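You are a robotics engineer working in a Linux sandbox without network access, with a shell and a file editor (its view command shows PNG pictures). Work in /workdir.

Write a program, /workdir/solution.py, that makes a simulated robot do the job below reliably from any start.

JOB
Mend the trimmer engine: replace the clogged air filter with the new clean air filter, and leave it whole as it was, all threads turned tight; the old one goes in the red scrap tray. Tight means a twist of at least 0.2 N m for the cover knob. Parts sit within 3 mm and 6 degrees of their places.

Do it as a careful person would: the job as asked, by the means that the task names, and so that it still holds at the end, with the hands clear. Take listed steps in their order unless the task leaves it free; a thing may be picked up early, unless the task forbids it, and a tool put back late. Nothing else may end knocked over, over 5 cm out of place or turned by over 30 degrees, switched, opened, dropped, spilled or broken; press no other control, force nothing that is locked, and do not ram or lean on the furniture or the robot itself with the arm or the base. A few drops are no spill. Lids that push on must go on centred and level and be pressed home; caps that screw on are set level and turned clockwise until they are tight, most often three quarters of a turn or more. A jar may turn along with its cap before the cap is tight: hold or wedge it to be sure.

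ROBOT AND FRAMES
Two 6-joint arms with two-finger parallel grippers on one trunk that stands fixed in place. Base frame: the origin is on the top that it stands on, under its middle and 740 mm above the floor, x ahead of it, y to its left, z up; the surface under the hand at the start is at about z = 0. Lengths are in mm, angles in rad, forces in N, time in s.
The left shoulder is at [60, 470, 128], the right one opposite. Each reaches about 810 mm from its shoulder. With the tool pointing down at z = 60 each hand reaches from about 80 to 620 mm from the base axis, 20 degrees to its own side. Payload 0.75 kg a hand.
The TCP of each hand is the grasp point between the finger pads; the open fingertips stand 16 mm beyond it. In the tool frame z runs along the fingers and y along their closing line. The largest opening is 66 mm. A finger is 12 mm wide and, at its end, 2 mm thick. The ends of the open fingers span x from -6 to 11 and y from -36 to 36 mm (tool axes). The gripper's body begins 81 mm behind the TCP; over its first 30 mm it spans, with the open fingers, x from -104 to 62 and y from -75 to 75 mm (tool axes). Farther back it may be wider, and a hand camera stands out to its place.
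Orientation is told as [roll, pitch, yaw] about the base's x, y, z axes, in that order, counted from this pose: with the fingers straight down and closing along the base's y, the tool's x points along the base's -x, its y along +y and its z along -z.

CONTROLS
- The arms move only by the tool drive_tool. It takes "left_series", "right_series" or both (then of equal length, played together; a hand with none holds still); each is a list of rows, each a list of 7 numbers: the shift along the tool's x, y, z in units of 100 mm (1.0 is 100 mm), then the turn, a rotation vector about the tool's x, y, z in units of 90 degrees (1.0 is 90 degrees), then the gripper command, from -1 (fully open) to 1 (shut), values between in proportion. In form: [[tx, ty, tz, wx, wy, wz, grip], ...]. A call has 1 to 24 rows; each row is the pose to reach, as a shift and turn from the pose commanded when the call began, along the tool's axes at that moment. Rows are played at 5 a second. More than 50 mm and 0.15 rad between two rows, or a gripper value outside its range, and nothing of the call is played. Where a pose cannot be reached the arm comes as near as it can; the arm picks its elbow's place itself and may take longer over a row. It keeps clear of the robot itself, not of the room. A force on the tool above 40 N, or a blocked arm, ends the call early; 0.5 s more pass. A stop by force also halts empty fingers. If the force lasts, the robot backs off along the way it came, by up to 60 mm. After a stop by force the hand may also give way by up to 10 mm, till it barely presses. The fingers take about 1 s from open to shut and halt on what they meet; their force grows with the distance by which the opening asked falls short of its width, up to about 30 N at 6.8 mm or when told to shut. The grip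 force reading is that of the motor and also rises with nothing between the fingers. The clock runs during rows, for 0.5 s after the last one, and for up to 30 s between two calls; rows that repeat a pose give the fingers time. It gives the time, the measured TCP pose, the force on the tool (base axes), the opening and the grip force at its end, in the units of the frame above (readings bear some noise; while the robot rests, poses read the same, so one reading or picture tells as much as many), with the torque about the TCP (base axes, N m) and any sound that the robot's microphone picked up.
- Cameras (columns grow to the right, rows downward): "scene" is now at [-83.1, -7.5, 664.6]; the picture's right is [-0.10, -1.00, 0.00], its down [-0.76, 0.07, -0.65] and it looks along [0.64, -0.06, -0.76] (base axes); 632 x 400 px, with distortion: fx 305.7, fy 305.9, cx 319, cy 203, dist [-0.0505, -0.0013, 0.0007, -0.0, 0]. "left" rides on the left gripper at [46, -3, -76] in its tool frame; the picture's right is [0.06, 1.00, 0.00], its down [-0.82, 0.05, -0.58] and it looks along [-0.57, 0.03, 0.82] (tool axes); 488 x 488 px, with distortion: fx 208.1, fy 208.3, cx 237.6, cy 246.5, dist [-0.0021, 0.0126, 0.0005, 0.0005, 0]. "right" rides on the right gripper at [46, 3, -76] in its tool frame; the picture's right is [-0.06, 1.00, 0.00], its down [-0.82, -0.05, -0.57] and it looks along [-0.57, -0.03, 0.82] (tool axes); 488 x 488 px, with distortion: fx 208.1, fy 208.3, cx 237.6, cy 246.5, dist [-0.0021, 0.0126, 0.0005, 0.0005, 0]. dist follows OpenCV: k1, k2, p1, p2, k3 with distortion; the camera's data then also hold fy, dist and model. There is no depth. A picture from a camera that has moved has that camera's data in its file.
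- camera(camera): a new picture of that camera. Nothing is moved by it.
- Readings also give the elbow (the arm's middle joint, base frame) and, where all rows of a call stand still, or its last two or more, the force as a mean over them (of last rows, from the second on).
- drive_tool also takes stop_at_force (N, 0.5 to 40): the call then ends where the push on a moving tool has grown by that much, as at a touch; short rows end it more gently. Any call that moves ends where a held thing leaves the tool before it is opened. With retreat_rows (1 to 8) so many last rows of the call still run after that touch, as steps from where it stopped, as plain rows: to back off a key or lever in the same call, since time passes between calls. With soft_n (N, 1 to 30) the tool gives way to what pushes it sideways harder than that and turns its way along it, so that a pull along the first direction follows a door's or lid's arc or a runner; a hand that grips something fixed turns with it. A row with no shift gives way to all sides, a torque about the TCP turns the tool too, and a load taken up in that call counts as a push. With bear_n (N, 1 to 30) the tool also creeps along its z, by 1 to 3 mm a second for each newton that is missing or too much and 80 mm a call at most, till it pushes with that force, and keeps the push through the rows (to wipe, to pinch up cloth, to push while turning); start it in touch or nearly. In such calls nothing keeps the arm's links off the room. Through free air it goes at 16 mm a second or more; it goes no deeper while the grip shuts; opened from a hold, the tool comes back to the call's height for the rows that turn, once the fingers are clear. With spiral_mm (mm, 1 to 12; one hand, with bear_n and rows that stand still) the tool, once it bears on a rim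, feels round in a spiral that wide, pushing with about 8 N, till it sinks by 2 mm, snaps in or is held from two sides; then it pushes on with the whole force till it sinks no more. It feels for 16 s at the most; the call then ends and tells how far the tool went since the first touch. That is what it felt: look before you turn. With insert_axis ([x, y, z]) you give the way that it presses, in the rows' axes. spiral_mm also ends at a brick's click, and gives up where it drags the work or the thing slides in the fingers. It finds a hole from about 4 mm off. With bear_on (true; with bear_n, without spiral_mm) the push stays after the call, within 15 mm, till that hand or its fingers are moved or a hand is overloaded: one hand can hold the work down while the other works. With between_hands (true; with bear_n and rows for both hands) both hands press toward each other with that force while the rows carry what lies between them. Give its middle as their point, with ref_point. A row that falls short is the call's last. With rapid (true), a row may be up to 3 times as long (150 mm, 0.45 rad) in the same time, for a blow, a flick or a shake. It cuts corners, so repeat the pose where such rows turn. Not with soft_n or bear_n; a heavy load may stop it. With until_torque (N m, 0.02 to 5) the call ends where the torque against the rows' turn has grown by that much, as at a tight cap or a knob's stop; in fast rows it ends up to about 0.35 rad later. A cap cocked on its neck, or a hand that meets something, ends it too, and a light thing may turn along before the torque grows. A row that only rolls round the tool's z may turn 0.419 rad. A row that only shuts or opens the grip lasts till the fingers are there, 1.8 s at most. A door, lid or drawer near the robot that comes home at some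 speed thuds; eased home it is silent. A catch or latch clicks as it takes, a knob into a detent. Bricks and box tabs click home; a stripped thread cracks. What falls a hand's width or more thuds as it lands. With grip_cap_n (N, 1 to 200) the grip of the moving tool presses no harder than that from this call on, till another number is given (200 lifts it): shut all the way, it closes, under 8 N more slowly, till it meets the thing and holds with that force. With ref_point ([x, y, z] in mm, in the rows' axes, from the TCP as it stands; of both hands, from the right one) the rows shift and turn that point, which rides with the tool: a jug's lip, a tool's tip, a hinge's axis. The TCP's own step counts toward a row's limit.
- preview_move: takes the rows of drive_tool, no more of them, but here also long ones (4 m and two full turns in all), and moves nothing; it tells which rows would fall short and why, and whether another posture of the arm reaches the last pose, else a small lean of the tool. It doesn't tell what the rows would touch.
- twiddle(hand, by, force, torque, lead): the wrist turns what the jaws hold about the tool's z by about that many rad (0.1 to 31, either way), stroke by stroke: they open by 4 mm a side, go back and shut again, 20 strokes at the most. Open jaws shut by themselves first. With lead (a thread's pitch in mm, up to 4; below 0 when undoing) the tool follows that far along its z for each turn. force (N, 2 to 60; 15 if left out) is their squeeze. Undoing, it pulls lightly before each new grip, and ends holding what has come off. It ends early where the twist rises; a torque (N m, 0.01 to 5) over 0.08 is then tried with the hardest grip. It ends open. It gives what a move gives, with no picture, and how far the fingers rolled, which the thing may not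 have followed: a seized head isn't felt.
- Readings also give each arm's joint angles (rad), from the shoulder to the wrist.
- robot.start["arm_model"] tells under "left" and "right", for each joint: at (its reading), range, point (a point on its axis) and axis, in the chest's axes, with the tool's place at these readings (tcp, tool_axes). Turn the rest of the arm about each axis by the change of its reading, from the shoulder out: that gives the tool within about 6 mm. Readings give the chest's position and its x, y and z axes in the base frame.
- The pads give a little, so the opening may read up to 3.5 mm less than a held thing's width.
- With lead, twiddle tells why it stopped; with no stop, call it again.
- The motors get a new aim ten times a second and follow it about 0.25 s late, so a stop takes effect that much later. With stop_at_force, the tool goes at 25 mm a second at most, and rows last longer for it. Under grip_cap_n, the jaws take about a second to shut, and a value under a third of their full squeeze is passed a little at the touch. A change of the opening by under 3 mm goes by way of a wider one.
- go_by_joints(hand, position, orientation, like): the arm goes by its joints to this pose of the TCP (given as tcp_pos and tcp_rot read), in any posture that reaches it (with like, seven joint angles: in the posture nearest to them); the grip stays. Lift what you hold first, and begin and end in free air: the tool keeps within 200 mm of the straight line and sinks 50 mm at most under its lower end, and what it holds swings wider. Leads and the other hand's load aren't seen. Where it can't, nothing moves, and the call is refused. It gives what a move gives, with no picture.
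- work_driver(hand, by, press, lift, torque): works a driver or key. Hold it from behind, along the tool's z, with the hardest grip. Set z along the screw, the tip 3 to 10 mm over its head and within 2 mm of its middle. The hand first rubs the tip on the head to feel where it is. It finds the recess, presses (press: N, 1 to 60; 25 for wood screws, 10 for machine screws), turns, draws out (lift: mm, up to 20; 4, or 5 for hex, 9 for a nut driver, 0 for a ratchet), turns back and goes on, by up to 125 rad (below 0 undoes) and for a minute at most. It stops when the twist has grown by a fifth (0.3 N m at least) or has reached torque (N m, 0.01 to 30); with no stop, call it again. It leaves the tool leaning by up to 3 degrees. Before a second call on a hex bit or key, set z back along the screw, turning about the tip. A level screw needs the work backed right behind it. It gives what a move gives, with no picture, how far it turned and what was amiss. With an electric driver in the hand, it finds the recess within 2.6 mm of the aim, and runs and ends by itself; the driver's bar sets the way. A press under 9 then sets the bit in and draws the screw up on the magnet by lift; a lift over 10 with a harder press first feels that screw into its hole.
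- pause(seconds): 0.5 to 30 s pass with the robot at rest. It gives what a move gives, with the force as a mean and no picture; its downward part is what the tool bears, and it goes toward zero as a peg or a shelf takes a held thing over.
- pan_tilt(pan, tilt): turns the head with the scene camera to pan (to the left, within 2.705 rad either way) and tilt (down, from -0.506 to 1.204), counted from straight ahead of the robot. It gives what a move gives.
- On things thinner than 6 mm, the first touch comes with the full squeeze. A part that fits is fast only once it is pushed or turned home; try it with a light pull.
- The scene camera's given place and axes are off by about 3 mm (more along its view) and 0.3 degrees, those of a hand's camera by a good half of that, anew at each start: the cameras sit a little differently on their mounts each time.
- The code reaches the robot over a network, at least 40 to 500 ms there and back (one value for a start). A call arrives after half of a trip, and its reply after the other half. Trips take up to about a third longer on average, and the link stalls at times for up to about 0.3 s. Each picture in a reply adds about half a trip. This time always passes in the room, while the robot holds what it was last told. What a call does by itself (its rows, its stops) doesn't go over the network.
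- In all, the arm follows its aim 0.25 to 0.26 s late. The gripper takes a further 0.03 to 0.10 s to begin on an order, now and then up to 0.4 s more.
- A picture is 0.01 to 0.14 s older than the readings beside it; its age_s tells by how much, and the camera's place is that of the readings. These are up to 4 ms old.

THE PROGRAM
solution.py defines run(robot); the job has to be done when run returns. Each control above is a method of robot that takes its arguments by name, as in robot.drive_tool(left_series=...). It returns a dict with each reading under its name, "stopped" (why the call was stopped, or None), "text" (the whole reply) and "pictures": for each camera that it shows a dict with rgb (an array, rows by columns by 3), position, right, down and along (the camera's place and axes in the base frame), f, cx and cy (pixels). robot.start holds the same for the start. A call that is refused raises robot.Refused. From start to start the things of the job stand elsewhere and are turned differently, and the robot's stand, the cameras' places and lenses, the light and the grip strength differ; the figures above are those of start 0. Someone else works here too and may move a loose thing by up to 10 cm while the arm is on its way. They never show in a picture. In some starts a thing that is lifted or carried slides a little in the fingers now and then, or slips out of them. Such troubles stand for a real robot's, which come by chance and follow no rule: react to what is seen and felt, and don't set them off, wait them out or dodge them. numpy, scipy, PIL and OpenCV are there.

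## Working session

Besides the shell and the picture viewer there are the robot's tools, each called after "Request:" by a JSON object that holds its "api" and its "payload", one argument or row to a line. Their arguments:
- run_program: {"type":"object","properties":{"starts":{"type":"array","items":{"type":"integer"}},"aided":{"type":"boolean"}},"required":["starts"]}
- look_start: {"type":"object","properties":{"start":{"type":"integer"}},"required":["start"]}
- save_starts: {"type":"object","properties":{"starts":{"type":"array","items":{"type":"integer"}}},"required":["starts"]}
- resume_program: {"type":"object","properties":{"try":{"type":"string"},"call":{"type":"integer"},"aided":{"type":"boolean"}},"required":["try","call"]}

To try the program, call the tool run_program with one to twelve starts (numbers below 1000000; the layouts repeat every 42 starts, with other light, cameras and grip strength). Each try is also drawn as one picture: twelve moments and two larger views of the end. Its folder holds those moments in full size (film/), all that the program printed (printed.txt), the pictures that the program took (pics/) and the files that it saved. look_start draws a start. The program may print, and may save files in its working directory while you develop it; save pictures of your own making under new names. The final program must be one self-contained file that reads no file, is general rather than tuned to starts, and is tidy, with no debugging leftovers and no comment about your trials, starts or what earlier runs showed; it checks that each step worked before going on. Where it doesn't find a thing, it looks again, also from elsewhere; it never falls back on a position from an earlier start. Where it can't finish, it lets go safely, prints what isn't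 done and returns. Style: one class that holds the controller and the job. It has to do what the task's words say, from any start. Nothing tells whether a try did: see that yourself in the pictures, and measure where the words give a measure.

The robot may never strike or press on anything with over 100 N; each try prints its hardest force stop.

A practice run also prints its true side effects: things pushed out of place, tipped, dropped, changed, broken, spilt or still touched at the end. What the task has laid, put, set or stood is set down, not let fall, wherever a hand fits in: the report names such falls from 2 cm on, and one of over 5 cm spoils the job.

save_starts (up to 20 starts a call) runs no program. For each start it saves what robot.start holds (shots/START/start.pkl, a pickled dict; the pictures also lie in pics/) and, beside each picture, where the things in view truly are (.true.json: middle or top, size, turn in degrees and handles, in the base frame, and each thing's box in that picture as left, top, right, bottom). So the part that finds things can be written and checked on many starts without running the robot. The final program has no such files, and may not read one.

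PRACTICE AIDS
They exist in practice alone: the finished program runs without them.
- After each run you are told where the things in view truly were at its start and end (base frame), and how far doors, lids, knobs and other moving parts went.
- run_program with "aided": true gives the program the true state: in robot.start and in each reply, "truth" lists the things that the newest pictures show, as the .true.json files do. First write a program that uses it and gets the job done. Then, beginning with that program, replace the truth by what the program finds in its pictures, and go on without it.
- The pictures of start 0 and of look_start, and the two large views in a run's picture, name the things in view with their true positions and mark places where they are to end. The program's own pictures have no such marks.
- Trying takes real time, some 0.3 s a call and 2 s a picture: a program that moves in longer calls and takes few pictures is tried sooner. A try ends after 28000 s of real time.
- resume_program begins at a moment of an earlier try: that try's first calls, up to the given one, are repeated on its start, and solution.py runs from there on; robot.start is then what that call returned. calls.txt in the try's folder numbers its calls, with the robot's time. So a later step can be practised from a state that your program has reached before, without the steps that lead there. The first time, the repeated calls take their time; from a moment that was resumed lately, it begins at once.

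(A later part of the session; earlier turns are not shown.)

```bash
cd /workdir && sed -n 1,520p src/d_job.py
```

```text
# The job

SIDES = ("left", "right")
SLOTS = {"left": slice(0, 9), "right": slice(9, 18),
         **{name: slice(18 + 4 * i, 22 + 4 * i) for i, name in enumerate(["engine", "tray", *PARTS])}}
LOOKOUTS = (("right", (380, -60)), ("left", (380, 120)), ("left", (330, 330)), ("right", (330, -280)),
            ("left", (140, 150)), ("right", (140, -150)))
OFFSETS = (0.02, 0.02, 0.02, 0.06, 0.05, 0.06, 2, 2, 2)
TRAY_FLOOR = 4.0
THREAD = 6.3
TIGHT = 0.3

# How far a part may be from its last known pose: in the fingers, after a slip in them, and on the stud.
SHIFTED = variances(1.5, 1.5, 1.5, 0.05, 0.05, 0.05)
SLIPPED = variances(5, 5, 5, 0.17, 0.17, 0.17)
SETTLED = variances(1, 1, 3, 0.03, 0.03, 0.08)

# A hand's hold on the knob, and the knob's yaws on the engine between which that hand can turn it.
Stroke = namedtuple("Stroke", "side hold low high")


class Mechanic:
    """Drives the robot through the job.

    The state holds each arm's joint offsets and shift, and the place and yaw of each thing that
    stands on the table. A part's owner is the table, the engine, a hand, a perch where it lies
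    aslant or on top of something, or None while it is lost. Within holds its pose in the frame
    of the engine, the tool or, on a perch, the base; on the table, the way in which it stands.
    A step that fails raises RuntimeError, and the next one is chosen from where things then are.
    """

    def __init__(self, robot):
        self.robot, self.readings = robot, robot.start
        self.chain = {side: chain_of(robot.start["arm_model"][side], robot.start["chest position"]) for side in SIDES}
        self.shoulder = {side: self.chain[side].points[1] for side in SIDES}
        self.angles = {side: self.read_angles(side) for side in SIDES}
        self.slack = {side: np.zeros(6) for side in SIDES}
        self.opening = {side: OPEN for side in SIDES}
        self.resting = {side: False for side in SIDES}
        self.mount, self.scenery, self.chance = {}, [], np.random.default_rng(0)
        self.state = np.zeros(42)
        self.spread = variances(*2 * OFFSETS, *24 * [1])
        self.owner = {"knob": "engine", "cover": "engine", "old": "engine", "new": None}
        self.within = {name: upright(z=part.seat) for name, part in PARTS.items()}
        self.last = {}
        self.mapped = self.laid = self.tight = self.checked = False

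    # Where things are

    def read_angles(self, side):
        tool = pose(Rotation.from_euler("xyz", self.readings[side + "_tcp_rot"]).as_matrix(),
                    self.readings[side + "_tcp_pos"]) @ DOWN
        return solve(self.chain[side], tool, np.array(self.readings[side + "_joint angles"])[JOINTS])

    def frame(self, name):
        """The best estimate of the pose of a tool or a thing."""
        if name == "perch":
            return np.eye(4)
        if self.owner.get(name) in ("engine", "perch", *SIDES):
            return self.frame(self.owner[name]) @ self.within[name]
        values = self.state[SLOTS[name]]
        if name in SIDES:
            return upright(*values[6:]) @ forward(self.chain[name], self.angles[name] + values[:6])[0]
        return upright(*values) @ self.within.get(name, np.eye(4))

    def suppose(self, name, frame, level=6.0, height=1.5, yaw=0.05):
        """Starts the estimate of a thing that stands on the table afresh."""
        slot = SLOTS[name]
        self.state[slot] = *frame[:3, 3], heading(frame)
        self.spread[slot] = self.spread[:, slot] = 0
        self.spread[slot, slot] = variances(level, level, height, yaw)
        if name in PARTS:
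            self.owner[name], self.within[name] = "table", inverse(upright(*self.state[slot])) @ frame

    def doubt(self, name, level, yaw):
        """Allows for a thing having been shifted."""
        self.spread[SLOTS[name], SLOTS[name]] += variances(level, level, 0, yaw)

    def hand_over(self, name, owner):
        self.within[name] = inverse(self.frame(owner)) @ self.frame(name)
        self.owner[name] = owner

    def lose(self, name):
        self.last[name], self.owner[name] = self.frame(name), None

    def held(self, side):
        return next((name for name in PARTS if self.owner[name] == side), None)

    def on_stud(self, frame):
        return np.linalg.norm((frame - self.frame("engine"))[:2, 3]) < 6

    def headroom(self, name, frame):
        """How far a part has to rise from a pose before it may go sideways."""
        part, top = PARTS[name], carry(self.frame("engine"), STUD * EZ)
        if np.linalg.norm((middle_of(part, frame) - top)[:2]) > part.half[1] + 10 or frame[2, 3] < SEAT:
            return 35
        return top[2] + 7 - corners_of(part, frame)[:, 2].min()

    def seated(self, name):
        part, frame = PARTS[name], self.within[name]
        return (self.owner[name] == "engine" and np.linalg.norm(frame[:3, 3] - part.seat * EZ) < 2.5
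                and np.hypot(*frame[:2, 2]) < 0.06 and abs(wrapped(heading(frame), part.period)) < 0.08)

    def scrapped(self):
        corners = corners_of(PARTS["old"], inverse(self.frame("tray")) @ self.frame("old"))
        return self.laid and self.owner["old"] in ("table", "perch") and np.abs(corners[:, :2]).max() < 67

    def erectness(self, name):
        """The cosine of a part's tilt; in a hand, of its tilt when the hand points down."""
        return -self.within[name][2, 2] if self.owner[name] in SIDES else self.within[name][2, 2]

    def upset(self, name):
        return self.erectness(name) < (0.5 if self.owner[name] in SIDES else 0.8)

    def engine_model(self):
        """The engine with the parts that are on it."""
        stack = [name for name in PARTS if self.owner[name] == "engine"]
        shapes = [Shape(PARTS[name].landmarks, PARTS[name].shape.solids) for name in stack]
        return assembly([ENGINE, *shapes], [np.eye(4), *[self.within[name] for name in stack]])

    def obstacles(self, *without):
        things = [(np.eye(4), ROBOT_BULK), *self.scenery]
        things += [(self.frame(name), bulk) for name, bulk in (("engine", ENGINE_BULK), ("tray", TRAY_BULK))
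                   if name not in without]
        return things + [(self.frame(name), bulk_of(part)) for name, part in PARTS.items()
                         if self.owner[name] not in (None, *SIDES) and not {name, self.owner[name]} & set(without)]

    # Moving

    def call(self, control, **arguments):
        reply = getattr(self.robot, control)(**arguments)
        if "left_tcp_pos" in reply:
            self.readings = reply
            for side in SIDES:
                angles = self.read_angles(side)
                change, joints = angles - self.angles[side], np.arange(6) + SLOTS[side].start
                self.spread[joints, joints] += 0.003 ** 2 * np.minimum(np.abs(change), 1.5)
                self.angles[side], self.slack[side] = angles, self.slack[side] - change
        return reply

    def play(self, side, twists, loaded=False, **options):
        """Plays twists from the commanded pose, and tells whether the call was stopped.

        The slack is how far each joint's command leads its reading. Unless the hand is loaded,
        that is no more than the joint's friction makes it.
        """
        grip = 1 - 2 * self.opening[side] / OPEN
        rows = [[float(value) for value in (*twist[:3] / 100, *twist[3:] / (np.pi / 2), grip)] for twist in twists]
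        reply = self.call("drive_tool", **{side + "_series": rows}, **options)
        stopped = reply["stopped"] or "out of reach" in reply["text"]
        if stopped:
            self.slack[side] = np.zeros(6)
        elif not loaded:
            middle, half = friction(self.chain[side], self.frame(side))
            self.slack[side] = self.slack[side].clip(middle - 1.2 * half, middle + 1.2 * half)
        name = self.held(side)
        if name and self.opening[side] == 0 and not self.grips(side, name):
            self.lose(name)
            raise RuntimeError(f"the {PARTS[name].label} has left the fingers")
        return bool(stopped)

    def drive(self, side, tools, **options):
        """Takes the tool through poses, leading each joint by its friction; tells whether it was stopped."""
        chain, (offsets, shift) = self.chain[side], np.split(self.state[SLOTS[side]], [6])
        angles = anchor = self.angles[side]
        middle, half = friction(chain, self.frame(side))
        lead, path = (self.slack[side] - middle) / half, [(forward(chain, angles + self.slack[side])[0], None)]
        for tool in tools:
            angles = solve(chain, raised(upright(*-shift) @ tool, 0, self.shoulder[side]), angles + offsets) - offsets
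            way = np.sign(angles - anchor) * (np.abs(angles - anchor) > 0.0007)
            anchor = np.where(way != 0, angles, anchor)
            lead = np.where((way != 0) & (way * lead < 0.5), 0.85 * way, lead)
            middle, half = friction(chain, tool)
            command = angles + middle + lead * half
            path += [(step, command) for step in straight(path[-1][0], forward(chain, command)[0], 45, 0.14)]
        self.resting[side] = False
        for first in range(0, len(path) - 1, 20):
            (start, _), *rows = path[first:first + 21]
            self.slack[side] = rows[-1][1] - self.angles[side]
            stopped = self.play(side, [twist_of(inverse(start) @ step) for step, _ in rows], **options)
            if stopped or np.abs(self.angles[side] - rows[-1][1]).max() > 0.25:
                return True
        return False

    def move(self, side, goal, step=20.0, **options):
        return self.drive(side, straight(self.frame(side), goal, step), **options)

    def rise(self, side, height, step=10.0, **options):
        return self.move(side, raised(self.frame(side), height, self.shoulder[side]), step, **options)

    def swing(self, side, goal):
        """Goes to a pose in free air, by the route that keeps best clear of things."""
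        name, body, shoulder = self.held(side), hand_points(), self.shoulder[side]
        if name:
            body = np.vstack([body, carry(self.within[name], lattice(*bulk_of(PARTS[name])[0]))])
        obstacles = self.obstacles() if self.scenery else []
        routes = [route(self.frame(side), goal, shoulder, cruise, erect)
                  for cruise in (0, 90, 140, 200, 250, 280) for erect in (0, 1)]
        costs = [np.sum(20 + np.maximum(40 - clearance(tools, shoulder, obstacles, body), 0) ** 2
                        + 300 * overbent(tools, shoulder)) for tools in routes]
        if self.drive(side, routes[np.argmin(costs)]):
            raise RuntimeError(f"the {side} arm was stopped on its way")

    def rest(self, side):
        if not self.resting[side]:
            self.swing(side, upright(260, 0.9 * self.shoulder[side][1], 310) @ DOWN)
            self.resting[side] = True

    def travel(self, side, goal):
        """Swings to a pose once the other arm is out of the way."""
        self.rest(SIDES[1 - SIDES.index(side)])
        self.swing(side, goal)

    def fingers(self, side, opening, squeeze=None):
        self.opening[side] = min(opening, OPEN)
        self.play(side, [np.zeros(6)], loaded=opening == 0, **({"grip_cap_n": squeeze} if squeeze else {}))

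    def width(self, side, name):
        """The width of a part between the fingers that are round it."""
        return girth(PARTS[name], inverse(self.frame(name)) @ self.frame(side))

    def grips(self, side, name):
        return abs(self.readings[side + "_width"] - self.width(side, name)) < 5

    # Seeing

    def calibrate(self, side):
        """Finds how a hand's camera sits, from the fingers in its pictures."""
        fits = []
        for reply in (self.robot.start, None):
            readings = reply or self.readings
            picture = (reply or self.call("camera", camera=side))["pictures"][side]
            tool = pose(Rotation.from_euler("xyz", readings[side + "_tcp_rot"]).as_matrix(), readings[side + "_tcp_pos"])
            prior = inverse(camera_pose(picture)) @ tool @ DOWN
            fits += [fit_edges(picture, fingers_shape(readings[side + "_width"]), prior,
                               variances(3, 3, 3, 0.003, 0.003, 0.003), None, np.r_[depth * prior[2, :3], 0, 0, 0],
                               (4, 3, 2, 1.3, 0.8)) for depth in range(-6, 7, 3)]
        self.mount[side] = inverse(max(fits, key=lambda fit: fit.support).frame)

    def snap(self, side):
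        """A picture from a hand's camera, with a mask of its fingers and of what glare has burnt out."""
        picture = self.call("camera", camera=side)["pictures"][side]
        return picture, finger_mask(picture, self.mount[side], self.readings[side + "_width"]) | burnt(picture)

    def expect(self, side, name):
        """A standing thing's pose in a hand's camera, how that moves with the state, and its spread."""
        tool, thing = self.frame(side), self.frame(name)
        twists = forward(self.chain[side], self.angles[side] + self.state[SLOTS[side]][:6])[1]
        slopes = np.zeros((6, len(self.state)))
        slopes[:, SLOTS[side]] = -twist_map(inverse(thing)) @ np.c_[twists, np.eye(6)[:, :3]]
        slopes[:, SLOTS[name]] = np.kron(np.eye(2), thing[:3, :3].T)[:, [0, 1, 2, 5]]
        shake = twist_map(inverse(thing) @ tool)
        noise = shake @ variances(0.3, 0.3, 0.3, 0.002, 0.002, 0.002) @ shake.T
        noise += variances(0.15, 0.15, 0.15, *{"engine": 3 * [0.001], "knob": (0.02, 0.02, 0.1)}.get(name, 3 * [0.008]))
        return inverse(tool @ self.mount[side]) @ thing, slopes, slopes @ self.spread @ slopes.T + noise

    def locate(self, side, name, picture, mask):
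        """The fit of a standing thing in a hand's picture.

        Where the engine fits clearly better without trust in the arm's offsets, that trust is given up.
        """
        prior, _, spread = self.expect(side, name)
        if name in PARTS:
            return match(picture, PARTS[name], prior, spread, mask)
        fit = track(picture, self.engine_model() if name == "engine" else TRAY, prior, spread, mask)
        if name == "engine" and fit.support < 0.7 and fit.count > 60:
            trusted = self.spread.copy()
            self.spread[SLOTS[side], SLOTS[side]] += variances(0, 0, 0, 0.04, 0.04, 0.04, 0, 0, 0)
            second = track(picture, self.engine_model(), prior, self.expect(side, name)[2], mask)
            print("    wide", round(fit.support, 2), round(second.support, 2))  # DBG
            if second.support > max(fit.support + 0.1, 0.55):
                return second
            self.spread = trusted
        return fit

    def observe(self, side, name, picture, mask):
        """Corrects the state by a standing thing in a hand's picture, and tells whether it was there."""
        fit, proof = self.locate(side, name, picture, mask), PARTS[name].proof if name in PARTS else 0.47
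        prior, _, spread = self.expect(side, name)
        self.trace(side, name, picture, mask, prior, spread, fit)  # DBG
        if (fit.count < 15 or fit.support < max(proof, 0.85 - fit.count / 130) or strain(prior, fit.frame, spread) > 90
                or name in PARTS and not looks_like(picture, PARTS[name], fit.frame, mask)):
            return False
        before = self.state.copy()
        for _ in range(3):
            prior, slopes, spread = self.expect(side, name)
            stiffness = np.linalg.inv(spread)
            gain = self.spread @ slopes.T @ stiffness
            self.state = before + gain @ (twist_of(inverse(prior) @ fit.frame) + slopes @ (self.state - before))
        self.spread -= gain @ (spread - np.linalg.inv(fit.information + stiffness)) @ gain.T
        self.spread = (self.spread + self.spread.T) / 2
        return True

    def inspect(self, side, name, picture, mask, *spreads):
        """Measures how a part sits in the hand, on the engine or on a perch, and tells whether it was there."""
        camera = self.frame(side) @ self.mount[side]
        prior, fit = inverse(camera) @ self.frame(name), None
        for spread in spreads:
            if not fit or fit.support < 0.7:
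                trial = match(picture, PARTS[name], prior, spread, mask)
                self.trace(side, name, picture, mask, prior, spread, trial)  # DBG
                fit = trial if not fit or trial.support > fit.support + 0.04 else fit
        if fit.support < PARTS[name].proof - 0.05 or fit.count < 20:
            return False
        self.within[name] = inverse(self.frame(self.owner[name])) @ camera @ fit.frame
        return True

    def look(self, side, *names):
        """Looks at what the hand holds, the engine and the named things; gives those that were seen."""
        picture, mask = self.snap(side)
        seen, held = set(), self.held(side)
        if held:
            if self.inspect(side, held, picture, mask, SHIFTED, SLIPPED):
                seen.add(held)
            mask = mask | shadow(picture, inverse(self.mount[side]) @ self.within[held], bulk_of(PARTS[held]), 1.5)
        for name in dict.fromkeys(("engine", *names)):
            if self.owner.get(name) == "engine":
                if "engine" in seen and self.inspect(side, name, picture, mask, SETTLED):
                    seen.add(name)
            elif self.owner.get(name) == "perch":
                if self.inspect(side, name, picture, mask, SHIFTED, SLIPPED):
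                    seen.add(name)
            elif self.observe(side, name, picture, mask):
                seen.add(name)
        return seen

    def overview(self, pan=0.0, tilt=1.0):
        """A picture of the table with the arms out of the way, and the camera's pose."""
        for side in SIDES:
            self.rest(side)
            if side not in self.mount:
                self.calibrate(side)
        self.call("pan_tilt", pan=pan, tilt=tilt)
        picture = self.call("camera", camera="scene")["pictures"]["scene"]
        return picture, camera_pose(picture)

    def survey(self):
        """Finds the engine, the trays and the leaflet."""
        for pan, tilt in ((0, 1.0), (0.25, 1.15), (-0.25, 0.9)):
            picture, camera = self.overview(pan, tilt)
            model = self.engine_model()
            engines = spot_fits(picture, camera, Shape(model.edges[::2], model.solids), (280, 0, SEAT), (200, 280),
                                np.arange(36) * np.pi / 18)
            mask = shadow(picture, engines[0].frame, model.solids, 3)
            trays = [fit for fit in spot_fits(picture, camera, TRAY, (300, 0, 0), (220, 480), np.arange(12) * np.pi / 24,
                                              mask, 10) if fit.support > 0.55]
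            tints = [tint(picture, fit.frame, 60, mask)[0] for fit in trays]
            red = [fit for fit, shares in zip(trays, tints) if shares[0] > 0.39 and shares[0] > 1.25 * shares[1]]
            if engines[0].support > 0.6 and red:
                break
        else:
            raise RuntimeError("the engine or the red tray isn't to be seen")
        for name, fit, height in (("engine", engines[0], SEAT), ("tray", red[0], 0)):
            frame = camera @ fit.frame
            self.suppose(name, upright(*frame[:2, 3], height, heading(frame)), height=1.0)
        blue = [fit for fit, shares in zip(trays, tints) if shares[2] > shares[0]]
        leaflets = spot_fits(picture, camera, LEAFLET, (450, 0, 0), (150, 500), np.radians(np.arange(-125, -54, 5)), mask)
        self.scenery = [(camera @ fits[0].frame, bulk)
                        for fits, bulk in ((leaflets, LEAFLET_BULK), (blue, TRAY_BULK)) if fits]
        self.scenery.append((upright(x=table_end(picture, camera)), WALL_BULK))
        self.mapped = True

    def known_mask(self, picture, camera, *without):
        """A mask of the pixels that known things cover, other than the trays."""
        shadows = [shadow(picture, inverse(camera) @ frame, bulk) for frame, bulk in self.obstacles(*without)
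                   if bulk is not TRAY_BULK and bulk is not WALL_BULK]
        return np.max(shadows, 0)

    def floor(self, point):
        """The height of what lies under a point: a tray's floor or the table."""
        trays = [frame for frame, bulk in self.obstacles() if bulk is TRAY_BULK]
        return TRAY_FLOOR * any(np.abs(carry(inverse(tray), point)[:2]).max() < 66 for tray in trays)

    def settled(self, name, frame):
        """The pose nearest to the given one in which a part stands on one of its faces."""
        middle, up = middle_of(PARTS[name], frame), frame[2, :3]
        face = np.sign(up) * (np.abs(up) == np.abs(up).max())
        rotation = frame[:3, :3] @ Rotation.align_vectors([up], [face])[0].as_matrix()
        return upright(*middle[:2], self.floor(middle)) @ stance_of(PARTS[name], rotation)

    def stance_fits(self, name, yaw, picture, camera, mask, centre, extent, keep):
        """Fits of a part that stands on any of its faces within a rectangle of the table."""
        part, fits = PARTS[name], []
        model = FAR_FILTER if part.shape is FILTER and max(extent) > 50 else part.shape
        for quarters in (0 * EX, 2 * EX, EX, -EX, EY, -EY)[:4 if name == "knob" else 6]:
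            stance, yaws = stance_of(part, turn(quarters * np.pi / 2)), yaw + np.arange(-9, 9) * np.pi / 18
            flat_knob = name == "knob" and abs(stance[2, 2]) > 0.9
            found = spot_fits(picture, camera, model, (*centre[:2], self.floor((*centre[:2], 0))), extent,
                              yaws[:1] if flat_knob else yaws, mask, keep, stance)
            face = upright(z=part.height * min(stance[2, 2], 0))
            fits += [fit for fit in found if not flat_knob or is_holed(picture, fit.frame @ face) == (stance[2, 2] < 0)]
        return [fit for fit in fits if looks_like(picture, part, fit.frame, mask)]

    def visit(self, name, frame, yaw):
        """Looks closely at a place on the table where a part may lie, in whatever way, and tells whether it does.

        Of two yaws that look alike it takes the one nearer to the given yaw.
        """
        part, middle = PARTS[name], middle_of(PARTS[name], frame)
        side = self.nearest(middle)
        self.owner[name] = None
        picture, camera, mask = self.view(side, middle[:2], 100 + middle[2] * 2)
        self.note(name, camera, mask, middle, yaw)  # DBG
        fits = [match(picture, part, fit.frame, variances(4, 4, 4, 0.03, 0.03, 0.03), mask)
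                for fit in self.stance_fits(name, yaw, picture, camera, mask, middle, (25, 25), 2)]
        print("   stances", *["%.2f/%d@%s" % (fit.support, fit.count, (camera @ fit.frame)[2, :3].round(1)) for fit in fits])  # DBG
        if not fits:
            return False
        fit = max(fits, key=lambda fit: merit_of(fit) + part.leeway * ((camera @ fit.frame)[2, 2] > 0.8))
        if fit.support < 0.8:
            fits = [match(picture, part, fit.frame @ nudge(np.r_[0, 0, 0, tilt]), SLIPPED, mask)
                    for tilt in 0.15 * np.vstack([np.eye(3), -np.eye(3)])]
            print("   tilted", np.round([fit.support for fit in fits], 2))  # DBG
            fit = max(fit, *fits, key=merit_of)
        if fit.support < part.proof + 0.05:
            return False
        self.suppose(name, self.settled(name, camera @ fit.frame), 4, 1.5, 0.1)
        flat, (prior, _, spread) = self.locate(side, name, picture, mask), self.expect(side, name)
        print("   flat", round(flat.support, 2), round(fit.support, 2), round(strain(prior, flat.frame, spread)))  # DBG
        if flat.support > fit.support - 0.08 and strain(prior, flat.frame, spread) < 25:
            return self.observe(side, name, picture, mask)
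        self.owner[name], self.within[name] = "perch", camera @ fit.frame
        return looks_like(picture, part, fit.frame, mask)

    def visit_stud(self, name, yaw):
        """Looks whether a part is on the stud, and tells so."""
        part, top = PARTS[name], carry(self.frame("engine"), (PARTS[name].seat + THREAD * (name == "knob")) * EZ)
        side = self.nearest(top)
        picture, camera, mask = self.view(side, top[:2], SEAT + STUD + 50)
        fits = spot_fits(picture, camera, part.shape, top, (4, 4), yaw + np.arange(-9, 9) * np.pi / 18, mask)
        if not fits:
            return False
        self.owner[name] = "engine"
        self.within[name] = upright(z=top[2] - SEAT, yaw=heading(inverse(self.frame("engine")) @ camera @ fits[0].frame))
        return self.inspect(side, name, picture, mask, SETTLED) and self.on_stud(self.frame(name))

    def visit_engine(self, name):
        """Looks from each hand and from above whether a part lies on top of the engine, and tells so."""
        views, model, point = [], self.engine_model(), carry(self.frame("engine"), 40 * EX)
        for side, quarter in zip(SIDES, (np.pi / 2, -np.pi / 2)):
            across = upright(*point[:2], 0, np.arctan2(*(point - self.shoulder[side])[1::-1]) + quarter)
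            self.travel(side, raised(across @ upright(x=30) @ DOWN, 290, self.shoulder[side]))
            picture, mask = self.snap(side)
            self.observe(side, "engine", picture, mask)
            views.append((picture, self.expect(side, "engine")[0], mask))
        picture, camera = self.overview()
        engine = track(picture, model, inverse(camera) @ self.frame("engine"), variances(5, 5, 5, 0.01, 0.01, 0.02))
        views.append((picture, engine.frame, burnt(picture)))
        self.record(name, views, model)  # DBG
        merit, frame = perch_of(PARTS[name], model.solids, views)
        self.owner[name], self.within[name] = "perch", self.frame("engine") @ frame
        return merit > 0.5

    def nearest(self, point):
        return min(SIDES, key=lambda side: np.linalg.norm(point - self.shoulder[side]))

    def lookout(self, side, point, height):
        """A pose of the tool, at least so high and clear of things, from which its camera sees a point."""
        shoulder = self.shoulder[side]
        above = upright(*point[:2], 0, np.arctan2(*(point - shoulder)[1::-1]))
        tools = np.array([raised(above @ upright(x=-back) @ DOWN, z, shoulder)
                          for z in np.linspace(height, 280, 6) for back in (20, 55, 90)])
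        return tools[np.argmax(np.minimum(clearance(tools, shoulder, self.obstacles(), hand_points()), 40))]

    def take_bearings(self, side):
        """Lets an arm whose offsets are still unknown look at the engine."""
        if np.diag(self.spread)[SLOTS[side]][3:6].max() > 0.03 ** 2:
            self.travel(side, self.lookout(side, carry(self.frame("engine"), 40 * EX), SEAT + 130))
            self.look(side)

    def view(self, side, point, height):
        """A picture of what is round a point from a hand's camera, that camera's pose, and the fingers' mask."""
        self.take_bearings(side)
        self.travel(side, self.lookout(side, np.r_[point, 0], height))
        picture, mask = self.snap(side)
        self.observe(side, "engine", picture, mask)
        return picture, self.frame(side) @ self.mount[side], mask

    def comb(self, name, last, picture, camera, mask, centre=(330, 0), extent=(290, 440)):
        """Visits the two likeliest places of a part within a rectangle of the table; tells whether it is at one."""
        mask, places = mask | self.known_mask(picture, camera), []
        if last is not None:
            places = [(merit_of(fit, 8) - np.linalg.norm((camera @ fit.frame - last)[:2, 3]) / 2000, camera @ fit.frame)
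                      for fit in self.stance_fits(name, 0, picture, camera, mask, centre, extent, 5)]
        if name == "new":
            places += filter_places(picture, camera, mask)[:1 if places else 2]
        places.sort(key=lambda place: -place[0])
        print("   places", [(round(float(score), 2), frame[:2, 3].round(), frame[2, :3].round()) for score, frame in places[:5]])  # DBG
        frames = [frame for score, frame in places if score > 0.38]
        frames = frames[:1] + [frame for frame in frames if np.linalg.norm((frame - frames[0])[:2, 3]) > 50][:1]
        return any(self.visit(name, frame, 0 if last is None else heading(last)) for frame in frames)

    def hunt(self, name, last):
        """Looks for a part in one place after another, and yields each time whether it was there."""
        if last is not None:
            middle = middle_of(PARTS[name], last)
            if middle[2] > SEAT:
                yield self.visit_stud(name, heading(last))
            yield self.comb(name, last, *self.view(self.nearest(middle), middle[:2], 200), middle[:2], (130, 130))
            if middle[2] > SEAT:
                yield self.visit_engine(name)
        yield self.comb(name, last, *self.overview(), 0)
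        for side, point in LOOKOUTS:
            yield self.comb(name, last, *self.view(side, point, 260))

    def search(self, name):
        last = self.last.get(name)
        try:
            for found in self.hunt(name, last):
                if found:
                    return
                self.owner[name] = None
            raise RuntimeError(f"the {PARTS[name].label} isn't to be seen")
        except RuntimeError:
            self.owner[name] = None
            raise

    # Planning
```

```bash
cd /workdir && sed -n 521,1057p src/d_job.py
```

```text
    def rooms(self, name, ways, frames):
        """For each way to hold a part and each pose of it, how well the hand fits there; below 0 it doesn't."""
        obstacles = [(frame, bulk) for frame, bulk in self.obstacles(name) if bulk is not TRAY_BULK]
        on_stud, lift = self.on_stud(frames[0]), self.headroom(name, frames[0]) + 3
        scores = np.full((len(ways), len(frames)), -1.0)
        for row, (side, hold) in zip(scores, ways):
            tools, shoulder = frames @ hold, self.shoulder[side]
            index = np.flatnonzero(within_reach(tools, shoulder, lift))
            row[index] = 40
            body = PALM if on_stud else hand_points(min(girth(PARTS[name], hold) + 18, OPEN))
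            for height in (0, 60) if frames[0, 2, 3] > SEAT else (0, 60, 120, 170, 220):
                if len(index):
                    near = [(frame, bulk) for frame, bulk in obstacles if height < 100 or bulk is not WALL_BULK]
                    room = clearance(raised(tools[index], height, shoulder), shoulder, near, body)
                    row[index] = np.minimum(row[index], room - 4)
                    index = index[row[index] > 0]
            row *= np.exp(-2 * np.hypot(tools[:, 2, 0], 3 * tools[:, 2, 1]) - 0.02 * swivel_of(tools, shoulder) ** 2)
        return scores

    def free_spots(self, name, shared):
        """Poses of a part on the bare table, and the merit of each for the room round it.

        They lie outside the strip that both arms reach where they can; with shared, that strip is added.
        """
        part, points = PARTS[name], lattice((70, -370, 5), (490, 290, 5), 20)
        obstacles = self.obstacles(name)
        points = points[gaps(points[:, None], obstacles) > max(np.hypot(*part.half), 40) + 12]
        room = gaps(points[:, None], [(frame, bulk) for frame, bulk in obstacles if len(bulk) > 1])
        ranges = np.array([np.linalg.norm((points - self.shoulder[side])[:, :2], axis=1) for side in SIDES])
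        merits = np.interp(room, (50, 170), (0.4, 1)) * np.interp(ranges.min(0), (180, 280, 420, 650), (0.2, 1, 1, 0.7))
        side = self.owner[name] if self.owner[name] in SIDES else self.nearest(self.frame(name)[:3, 3] + 60 * EY)
        rank = merits * np.where(ranges.max(0) > 730, 1, 0.3) * np.where(ranges[SIDES.index(side)] < 560, 1, 0.1)
        chosen = (rank >= np.sort(rank)[-25]) | (shared & (ranges.max(0) < 660))
        spots = [upright(x, y, part.height, yaw) for x, y, _ in points[chosen] for yaw in np.arange(16) * np.pi / 8]
        return np.array(spots), np.repeat((merits if shared else rank)[chosen], 16)

    def ways(self, name, frames, count):
        """The best ways for each hand to hold a part at one of these poses, and how well each fits.

        A way is the hand and the tool's pose in the part's frame.
        """
        for tight in (False, True):
            ways = [(side, hold) for hold in holds_on(PARTS[name], frames[0], tight) for side in SIDES]
            scores = self.rooms(name, ways, frames).max(1)
            if scores.max() > 2 or self.on_stud(frames[0]) or len(frames) > 1:
                break
        order = np.argsort(-scores)
        best = [i for hand in (0, 1) for i in order[order % 2 == hand][:count] if scores[i] > 0]
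        return [ways[i] for i in best], scores[best, None]

    def plan(self, name, goals, merit, enough):
        """How to take a part on toward one of the goals: the hand, its hold, where to, and whether that is a goal.

        Where no hand has enough room at both ends, the part goes by a stopover on the table.
        """
        if self.owner[name] in SIDES:
            ways, here = [(self.owner[name], inverse(self.within[name]))], np.array([[40.0]])
        else:
            ways, here = self.ways(name, self.frame(name)[None], 60 if len(goals) <= 16 or self.upset(name) else 4)
        if not ways:
            raise RuntimeError(f"no hand can get at the {PARTS[name].label}")
        targets, scores = goals, np.minimum(here, self.rooms(name, ways, goals)) * merit
        if scores.max() <= enough and not self.upset(name):
            best = np.argsort(-here[:, 0])[:6]
            firsts, (spots, merits) = [ways[i] for i in best], self.free_spots(name, True)
            first = np.minimum(here[best], self.rooms(name, firsts, spots))
            useful = first.max(0) > 0
            spots, merits, first = spots[useful], merits[useful], first[:, useful]
            onward, there = self.ways(name, goals, 5)
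            if len(spots) and onward:
                both = np.minimum(first, np.minimum(there, self.rooms(name, onward, spots)).max(0)) + first / 1000
                if both.max() > max(1.5 * scores.max(), 0.1):
                    ways, targets, scores = firsts, spots, both * merits ** 2
        if scores.max() <= 0:
            raise RuntimeError(f"there is no way to carry the {PARTS[name].label}")
        way, target = np.unravel_index(scores.argmax(), scores.shape)
        return *ways[way], targets[target], targets is goals

    # Handling

    def miss(self, side, goal, point=(0, 0, 12)):
        """How far a point of the tool is from where it would be at a goal: sideways, upward, and in turn."""
        tool = self.frame(side)
        error = carry(tool, point) - carry(goal, point)
        return np.hypot(*error[:2]), error[2], np.linalg.norm(twist_of(inverse(goal) @ tool)[3:])

    def home_in(self, side, name, hold, height, tolerance):
        """Brings the open hand to a height over its hold on a part, by sight."""
        guide = "engine" if self.owner[name] == "engine" else name
        for _ in range(6):
            self.move(side, raised(self.frame(name) @ hold, height, self.shoulder[side]))
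            if guide not in self.look(side, guide):
                self.lost_sight(guide)
            level, up, angle = self.miss(side, raised(self.frame(name) @ hold, height, self.shoulder[side]))
            if level < tolerance and abs(up) < 2 * tolerance and angle < 0.02 * tolerance:
                return
        if level > 2 * tolerance:
            raise RuntimeError(f"the hand doesn't come to rest over the {PARTS[name].label}")

    def lost_sight(self, name):
        if name in PARTS:
            self.lose(name)
            raise RuntimeError(f"the {PARTS[name].label} isn't where it was")
        self.mapped = False
        raise RuntimeError(f"the {name} isn't where it was")

    def reach_for(self, side, name, hold):
        """Brings the open fingers round a part."""
        part, guide = PARTS[name], "engine" if self.owner[name] == "engine" else name
        self.opening[side] = OPEN
        if self.owner[name] == "perch":
            self.take_bearings(side)
        self.travel(side, raised(self.frame(name) @ hold, 75, self.shoulder[side]))
        self.doubt(guide, 2, 0.02)
        if guide not in self.look(side, guide):
            self.lost_sight(guide)
        self.opening[side] = min(girth(part, hold) + 18, OPEN)
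        self.home_in(side, name, hold, 26, 1.8)
        self.move(side, self.frame(name) @ hold, 5, stop_at_force=20)
        level, up, _ = self.miss(side, self.frame(name) @ hold)
        if level > 1.5 or abs(up) > 1.5:
            self.home_in(side, name, hold, 0, 1.2)

    def close_on(self, side, name):
        self.fingers(side, 0, PARTS[name].squeeze)
        if not self.grips(side, name):
            self.fingers(side, OPEN)
            self.rise(side, 40)
            if self.owner[name] == "table":
                self.doubt(name, 8, 0.2)
            raise RuntimeError(f"the fingers didn't close on the {PARTS[name].label}")

    def lift_off(self, side, name):
        """Lifts a gripped part clear of the table or the stud."""
        if self.owner[name] == "engine":
            self.doubt("engine", 0.5, 0.005)
        self.hand_over(name, side)
        self.rise(side, self.headroom(name, self.frame(name)), 5)
        if name not in self.look(side):
            raise RuntimeError(f"the {PARTS[name].label} sits oddly in the fingers")

    def let_go(self, side, name, owner):
        """Opens the fingers on a part that is borne, and draws back from it."""
        if owner == "engine":
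            self.hand_over(name, "engine")
        else:
            self.suppose(name, self.frame(name), 3, 3, 0.05)
        self.fingers(side, self.width(side, name) + 18)
        self.rise(side, 32 - PARTS[name].hold)

    def set_down(self, name, spot):
        """Lowers the held part on to a spot till it is borne, lets go and sees that it stands there."""
        side = self.owner[name]
        self.travel(side, raised(spot @ inverse(self.within[name]), 35, self.shoulder[side]))
        self.look(side)
        goal = spot @ inverse(self.within[name])
        self.move(side, upright(z=14) @ goal, 6)
        for depth in (10, 16, 22):
            if self.move(side, upright(z=-depth) @ goal, 2, stop_at_force=7) and self.miss(side, goal)[1] < 9:
                break
        if self.miss(side, goal)[1] > 9:
            self.rise(side, 30)
            raise RuntimeError(f"something is in the way of the {PARTS[name].label}")
        self.let_go(side, name, "table")
        self.suppose(name, self.settled(name, self.frame(name)), 3, 2, 0.08)
        if name not in self.look(side, name):
            self.lost_sight(name)

    def fetch(self, name, goals, merit=1.0):
        """Gets a part into a hand that can take it to one of the goals, and gives that goal."""
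        for enough in (6, 2, 0, 0, 0):
            side, hold, target, final = self.plan(name, goals, merit, enough)
            if self.owner[name] != side:
                self.reach_for(side, name, hold)
                self.close_on(side, name)
                self.lift_off(side, name)
                if np.linalg.norm(twist_of(hold @ self.within[name])[3:]) > 0.15:
                    continue
            if final:
                return target
            self.set_down(name, target)
        raise RuntimeError(f"the {PARTS[name].label} doesn't get to a hand that can place it")

    def lay_aside(self, name):
        self.set_down(name, self.fetch(name, *self.free_spots(name, False)))

    def tip(self, name, spot):
        """Lets the held part go aslant, just over the table, so that it tips on to its foot."""
        side = self.owner[name]
        self.travel(side, raised(spot @ inverse(self.within[name]), 35, self.shoulder[side]))
        self.look(side)
        self.move(side, spot @ inverse(self.within[name]), 4, stop_at_force=12)
        opening = self.width(side, name) + 18
        self.lose(name)
        self.fingers(side, opening)
        self.move(side, upright(z=10) @ self.frame(side) @ upright(z=-45), 8)
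        self.rise(side, 50)

    def level_knob(self):
        """Renames the axes of the upset knob, so that its x is level and, if it may, runs across the nearer arm."""
        frame = self.frame("knob")
        x, y, _ = frame[2, :3] + (frame[:3, 3] - self.shoulder[self.nearest(frame[:3, 3])]) @ frame[:3, :3] / 1e4
        self.within["knob"] = self.within["knob"] @ upright(yaw=np.arctan2(x, -y))

    def turn_over(self, name):
        """Swings a part that isn't upright round as far as a hand can; failing that, it gets more room.

        A stance is a tilt, a height over the table and a merit. Only the knob stands on its edge.
        """
        part, (spots, merits) = PARTS[name], self.free_spots(name, True)
        luck = self.chance.uniform(0.5, 1, len(spots) // 16)
        pick = np.isin(np.arange(len(spots)) // 16, np.argsort(-merits[::16] * luck)[:5])
        stances = [(0 * EX, 0, 1), (0.3 * EX, 0, 0.5), (0.6 * EX, 3, 0.3), (0.95 * EX, 3, 0.3), (np.pi * EX, 0, 0.01)]
        if name != "knob":
            stances += [(0.95 * EX, 15, 0.1), (0.95 * EX, 30, 0.03),
                        ((np.arctan2(2 * part.half[0], part.height) - 0.25) * EY, 3, 1)]
        else:
            stances += [(np.pi / 2 * EX, 0, 0.1), (1.9 * EX, 3, 0.02)]
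            if self.owner[name] not in SIDES:
                self.level_knob()
        goals, gains = [], []
        for (tilt, lift, gain), sign in product(stances, (1, -1)):
            stance = stance_of(part, turn(sign * tilt))
            goals.append(spots[pick] @ upright(z=lift - part.height) @ stance)
            idle = stance[2, 2] < min(self.erectness(name) + 0.3, 0.5)
            gains.append(gain * merits[pick] * (0.001 * self.chance.random(pick.sum()) if idle else 1))
        spot = self.fetch(name, np.vstack(goals), np.hstack(gains))
        (self.tip if 0.2 < abs(spot[2, 2]) < 0.9 else self.set_down)(name, spot)

    def wedged(self, name):
        return self.owner[name] == "perch" and not self.ways(name, self.frame(name)[None], 1)[0]

    def shove(self, name):
        """Pushes a part along its length with the back of a finger, to where a hand can grip it."""
        part, frame = PARTS[name], self.frame(name)
        for distance, yaw in product((12, 20, 28, 36), (0, np.pi)):
            level = upright(*middle_of(part, frame), yaw + np.arctan2(*frame[1::-1, 1]))
            goal, back = upright(*distance * level[:3, 0]) @ frame, part.half[1] + 9 + min(part.width + 18, OPEN) / 2
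            ways = [(side, inverse(frame) @ level @ upright(-back, 0, height, quarter * np.pi / 2) @ DOWN)
                    for side, height, quarter in product(SIDES, (16, 22), (1, -1))]
            scores = self.rooms(name, ways, np.array([frame, goal])).min(1)
            if scores.max() > 0 and self.ways(name, goal[None], 1)[0]:
                break
        else:
            raise RuntimeError(f"no hand can get at the {part.label}")
        side, hold = ways[scores.argmax()]
        self.reach_for(side, name, hold)
        self.move(side, upright(*(distance + 9) * level[:3, 0]) @ self.frame(name) @ hold, 3, stop_at_force=15)
        self.within[name] = upright(*distance * level[:3, 0]) @ self.within[name]
        self.move(side, upright(z=45) @ self.frame(name) @ hold, 8)
        if name not in self.look(side, name):
            self.lost_sight(name)

    def scrap(self):
        """Sets the clogged filter down in the red tray."""
        self.laid = False
        places = [upright(z=TRAY_FLOOR + PARTS["old"].height, yaw=step * np.pi / 4) for step in range(8)]
        place = inverse(self.frame("tray")) @ self.fetch("old", self.frame("tray") @ np.array(places))
        side, middle = self.owner["old"], self.frame("tray")[:3, 3]
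        across = np.cross(EZ, middle - self.shoulder[side])
        across *= 125 * np.sign(across[0]) / np.linalg.norm(across)
        self.travel(side, self.lookout(side, middle + across, 170))
        self.doubt("tray", 3, 0.03)
        if "tray" not in self.look(side, "tray"):
            self.lost_sight("tray")
        self.set_down("old", self.frame("tray") @ place)
        self.laid = True
        if not self.scrapped():
            raise RuntimeError("the clogged filter isn't well inside the tray")

    def thread_on(self, name, yaw, rest):
        """Lowers the held part over the stud till it is borne, no more than rest over its seat."""
        side, part = self.owner[name], PARTS[name]
        shoulder, seat = self.shoulder[side], upright(z=part.seat, yaw=yaw)
        clear = STUD + part.height - part.seat

        def goal(height, aside=(0, 0)):
            return self.frame("engine") @ upright(*aside, height) @ seat @ inverse(self.within[name])

        def state():
            seen = self.look(side)
            if "engine" not in seen and self.frame(name)[2, 3] - part.height > SEAT + STUD:
                self.lost_sight("engine")
            if name not in seen:
                raise RuntimeError(f"the {part.label} sits oddly in the fingers")
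            mouth = carry(inverse(self.frame("engine")) @ self.frame(name), (0, 0, STUD - part.seat - part.entry))
            return mouth[:2], mouth[2] - STUD + part.entry

        self.travel(side, raised(goal(0), clear + 22, shoulder))
        self.doubt("engine", 1, 0.01)
        state()
        for aside in ((0, 0), (0, 0), (1.2, 0), (-1.2, 0), (0, 1.2), (0, -1.2)):
            if self.frame(name)[2, 3] - part.height > SEAT + STUD + 8:
                self.move(side, raised(goal(0), clear + 8, shoulder), 6)
                state()
            for height in (8, 5.5, 4, 3, 2.5):
                self.move(side, goal(part.entry + height, aside), 4)
                offset, _ = state()
                if np.linalg.norm(offset - aside) < 0.8:
                    break
            if part.entry > rest + 10:
                for _ in range(2):
                    self.move(side, goal(part.entry - 8, aside), 1.5, stop_at_force=12)
                    depth = part.entry - state()[1]
                    if depth > -1.5:
                        break
                if depth < 3:
                    self.rise(side, 8)
                    continue
                aside = (0, 0)
            heights = [np.inf, np.inf]
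            while len(heights) < 4 or heights[-1] < heights[-3] - 2:
                self.move(side, goal(-5 + (rest > 5) * 6, aside), 2.5, stop_at_force=12)
                self.doubt("engine", 0.3, 0.003)
                heights.append(state()[1])
                if heights[-1] < rest:
                    return
            self.move(side, goal(part.entry + 8), 5)
        raise RuntimeError(f"the {part.label} doesn't go on to the stud")

    def fit(self, name):
        """Puts the filter or the cover on the engine and sees that it is seated."""
        part = PARTS[name]
        seats = np.array([upright(z=part.seat, yaw=yaw) for yaw in np.arange(0, 6.28, part.period)])
        seat = inverse(self.frame("engine")) @ self.fetch(name, self.frame("engine") @ seats)
        side = self.owner[name]
        self.thread_on(name, heading(seat), 2.0)
        self.let_go(side, name, "engine")
        if name not in self.look(side, name):
            self.lost_sight(name)
        if not self.seated(name):
            raise RuntimeError(f"the {part.label} isn't seated")

    # The knob

    def sweep(self, side, hold):
        """The longest stroke that a hand can make with this hold on the knob."""
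        engine = self.frame("engine")
        bearing = np.arctan2(*(engine[:3, 3] - self.shoulder[side])[1::-1])
        yaws = bearing - heading(engine) - heading(hold @ DOWN) + np.linspace(-SWIVEL, SWIVEL, 55)
        frames = engine @ np.array([upright(z=PARTS["knob"].seat, yaw=yaw) for yaw in yaws])
        blocked = self.rooms("knob", [(side, hold)], frames)[0] <= 0
        run = max(np.split(np.arange(55), np.flatnonzero(blocked)), key=len)
        return Stroke(side, hold, yaws[run[min(1, len(run) - 1)]], yaws[run[-1]])

    def best_stroke(self):
        strokes = [self.sweep(side, grasp(PARTS["knob"], lean)) for lean, side in product(LEANS[:7], SIDES)]
        stroke = max(strokes, key=lambda stroke: (stroke.high - stroke.low) * np.exp(-3 * abs(stroke.hold[2, 0]))
                     + 0.2 * (stroke.side == "left"))
        if stroke.high - stroke.low < 0.8:
            raise RuntimeError("no hand can turn the knob")
        return stroke

    def knob_yaw(self, stroke):
        """Where in its stroke the hand is."""
        knob = inverse(self.frame("engine")) @ self.frame(stroke.side) @ inverse(stroke.hold)
        middle = (stroke.low + stroke.high) / 2
        return middle + wrapped(heading(knob) - middle)

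    def spin(self, stroke, yaw, step=0.4, **options):
        """Turns the hand about the stud to a yaw of its stroke, and tells whether it was stopped."""
        side, angle = stroke.side, yaw - self.knob_yaw(stroke)
        if np.abs(stroke.hold[:2, 2:]).max() > 0.01:
            knob = self.frame("engine") @ upright(z=self.within["knob"][2, 3] + 8 * (self.opening[side] > 0))
            yaws = np.linspace(yaw - angle, yaw, int(abs(angle) / min(step, 0.12)) + 2)[1:]
            return self.drive(side, [knob @ upright(yaw=yaw) @ stroke.hold for yaw in yaws], **options)
        count = int(abs(angle) / step) + 1
        for rows in np.array_split(np.full(count, angle / count), count // 25 + 1):
            self.slack[side][5] -= rows.sum() * np.sign(self.chain[side].axes[5] @ self.chain[side].tool[:3, 2])
            if self.play(side, [np.r_[np.zeros(5), -roll] for roll in np.cumsum(rows)], **options):
                return True
        return False

    def reach_for_knob(self, stroke, yaw):
        self.within["knob"] = upright(z=self.within["knob"][2, 3])
        self.reach_for(stroke.side, "knob", upright(yaw=yaw) @ stroke.hold)

    def grip_knob(self, stroke, yaw):
        """Grips the knob squarely at a yaw of the stroke, and gives its height over its seat."""
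        side = stroke.side
        self.doubt("engine", 0.7, 0.007)
        if "engine" not in self.look(side, "knob"):
            self.lost_sight("engine")
        self.within["knob"] = upright(z=self.within["knob"][2, 3])
        goal = self.frame("knob") @ upright(yaw=yaw) @ stroke.hold
        for slack in (1.0, 2.0, 2.5, 2.5):
            level, up, angle = self.miss(side, goal)
            if max(level / 1.2, abs(up) / 1.5, angle / 0.04) > slack:
                self.move(side, goal, 5)
        self.close_on(side, "knob")
        return self.within["knob"][2, 3] - PARTS["knob"].seat

    def knob_is_loose(self, side):
        """Pulls lightly on the gripped knob, and tells whether it follows."""
        start = self.frame(side)
        for height in (3.5, 7):
            self.move(side, upright(z=height) @ start, 2, loaded=True)
            if self.frame(side)[2, 3] - start[2, 3] < 0.45 * height:
                return False
        return True

    def undo_knob(self):
        stroke, self.tight = self.best_stroke(), False
        side, hold, low, high = stroke
        gain = (high - low) / (2 * np.pi)
        self.reach_for_knob(stroke, low)
        for _ in range(int(12 / gain)):
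            height = self.grip_knob(stroke, low) + gain
            self.spin(stroke, high)
            self.within["knob"][2, 3] += gain
            if height > THREAD - 2 and self.knob_is_loose(side):
                self.within["knob"] = inverse(self.frame("engine")) @ self.frame(side) @ inverse(hold)
                return self.lift_off(side, "knob")
            self.fingers(side, PARTS["knob"].width + 18)
            self.spin(stroke, low)
        raise RuntimeError("the knob doesn't come off")

    def start_knob(self):
        """Sets the knob on the stud and gives it a first turn, pressing lightly so that the thread catches."""
        part = PARTS["knob"]
        self.fetch("knob", self.frame("engine") @ np.array([upright(z=part.seat, yaw=k * np.pi / 8) for k in range(16)]))
        side = self.owner["knob"]
        stroke = self.sweep(side, inverse(self.within["knob"]))
        self.thread_on("knob", stroke.high, THREAD + 3)
        self.owner["knob"], self.within["knob"] = "engine", upright(z=part.seat + THREAD)
        self.spin(stroke, stroke.low, bear_n=3, until_torque=0.25)
        self.fingers(side, part.width + 18)
        self.rise(side, 30)

    def torque_up(self, stroke):
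        """Turns the gripped knob on in small steps, and tells whether it has come to resist as a tight one does."""
        side, most = stroke.side, 0.0
        self.fingers(side, 0, 200)
        for _ in range(12):
            if most > TIGHT or self.knob_yaw(stroke) < stroke.low - 0.1:
                break
            self.play(side, [twist_of(inverse(stroke.hold) @ upright(yaw=-0.03) @ stroke.hold)], loaded=True)
            most = max(most, self.readings[side + "_moment"][2])
            print("    tq", self.readings[side + "_moment"], round(self.knob_yaw(stroke), 3))  # DBG
        return most > TIGHT - 0.03

    def tighten_knob(self):
        """Runs the knob down till it is tight on the cover; where it doesn't get there, it comes off again."""
        stroke, part = self.best_stroke(), PARTS["knob"]
        side, _, low, high = stroke
        gain = (high - low) / (2 * np.pi)
        self.reach_for_knob(stroke, high)
        for count in range(int(14 / gain)):
            height = self.grip_knob(stroke, high)
            press = {"bear_n": 3} if height > THREAD - 1.5 else {}
            stopped = self.spin(stroke, low, 0.4 if height > gain + 0.7 else 0.15, until_torque=0.12, **press)
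            tight = stopped and self.torque_up(stroke)
            self.fingers(side, part.width + 18)
            if tight or height > THREAD + 2 - 0.6 * gain * count > 2:
                break
            self.within["knob"][2, 3] -= gain * (not stopped)
            self.spin(stroke, high)
        self.rise(side, 30)
        self.look(side, "knob", "cover")
        self.tight = tight and self.within["knob"][2, 3] < part.seat + 1.5
        if not self.tight:
            self.undo_knob()
            raise RuntimeError("the knob doesn't run down its thread")

    # The whole job

    def check_scrap(self):
        self.lose("old")
        self.checked = self.visit("old", self.last["old"], 0)
        if not self.checked:
            self.owner["old"] = None

    def steps(self):
        """What is still to be done, in order: a title, a method and its arguments."""
        owner = self.owner
        filter_due = not self.seated("new")
        cover_due = filter_due or not self.seated("cover")
        steps = [(not self.mapped, "find the engine and the trays", self.survey)]
        steps += [(owner[name] is None, f"find the {part.label}", self.search, name) for name, part in PARTS.items()]
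        steps += [(self.wedged(name), f"push the {part.label} free", self.shove, name) for name, part in PARTS.items()]
        steps += [(owner[name] and self.upset(name), f"turn the {part.label} over", self.turn_over, name) for name, part in PARTS.items()]
        steps += [(cover_due and owner["knob"] == "engine", "undo the knob", self.undo_knob),
                  (cover_due and owner["knob"] != "table", "lay the knob aside", self.lay_aside, "knob"),
                  (filter_due and owner["cover"] != "table", "lay the cover aside", self.lay_aside, "cover"),
                  (not self.scrapped(), "put the clogged filter in the red tray", self.scrap),
                  (filter_due, "fit the clean filter", self.fit, "new"),
                  (cover_due, "fit the cover", self.fit, "cover"),
                  (cover_due or owner["knob"] != "engine", "start the knob on its thread", self.start_knob),
                  (not self.tight, "tighten the knob", self.tighten_knob),
                  (not self.checked, "check the red tray", self.check_scrap)]
        return [step for due, *step in steps if due]

    def attempt(self, title, method, *arguments):
        """Runs a step, and tells whether it worked."""
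        try:
            method(*arguments)
            return True
        except (RuntimeError, ValueError, self.robot.Refused) as trouble:
            print(f"Trouble when trying to {title}: {trouble}")
            return False

    def draw_back(self):
        """Gets the hands clear of the work."""
        for side in SIDES:
            if not self.resting[side]:
                if not self.held(side):
                    self.fingers(side, OPEN)
                self.rise(side, 60)

    def withdraw(self):
        """Sets down what the hands still hold, and brings the arms to rest."""
        for side in SIDES:
            if self.held(side):
                (self.turn_over if self.upset(self.held(side)) else self.lay_aside)(self.held(side))
        for side in SIDES:
            self.rest(side)

    def mend(self):
        failures = Counter()
        for _ in range(50):
            steps = self.steps()
            if not steps or failures[steps[0][0]] == 5:
                break
            if not self.attempt(*steps[0]):
                failures[steps[0][0]] += 1
                self.attempt("draw the hands back", self.draw_back)
        undone = [title for title, *_ in self.steps()]
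        for _ in range(3):
            if self.attempt("bring the arms to rest", self.withdraw):
                break
            self.attempt("draw the hands back", self.draw_back)
        print("Not done: " + "; ".join(undone) if undone else "Done: the clean filter is in and the knob is tight.")


def run(robot):
    Mechanic(robot).mend()
```

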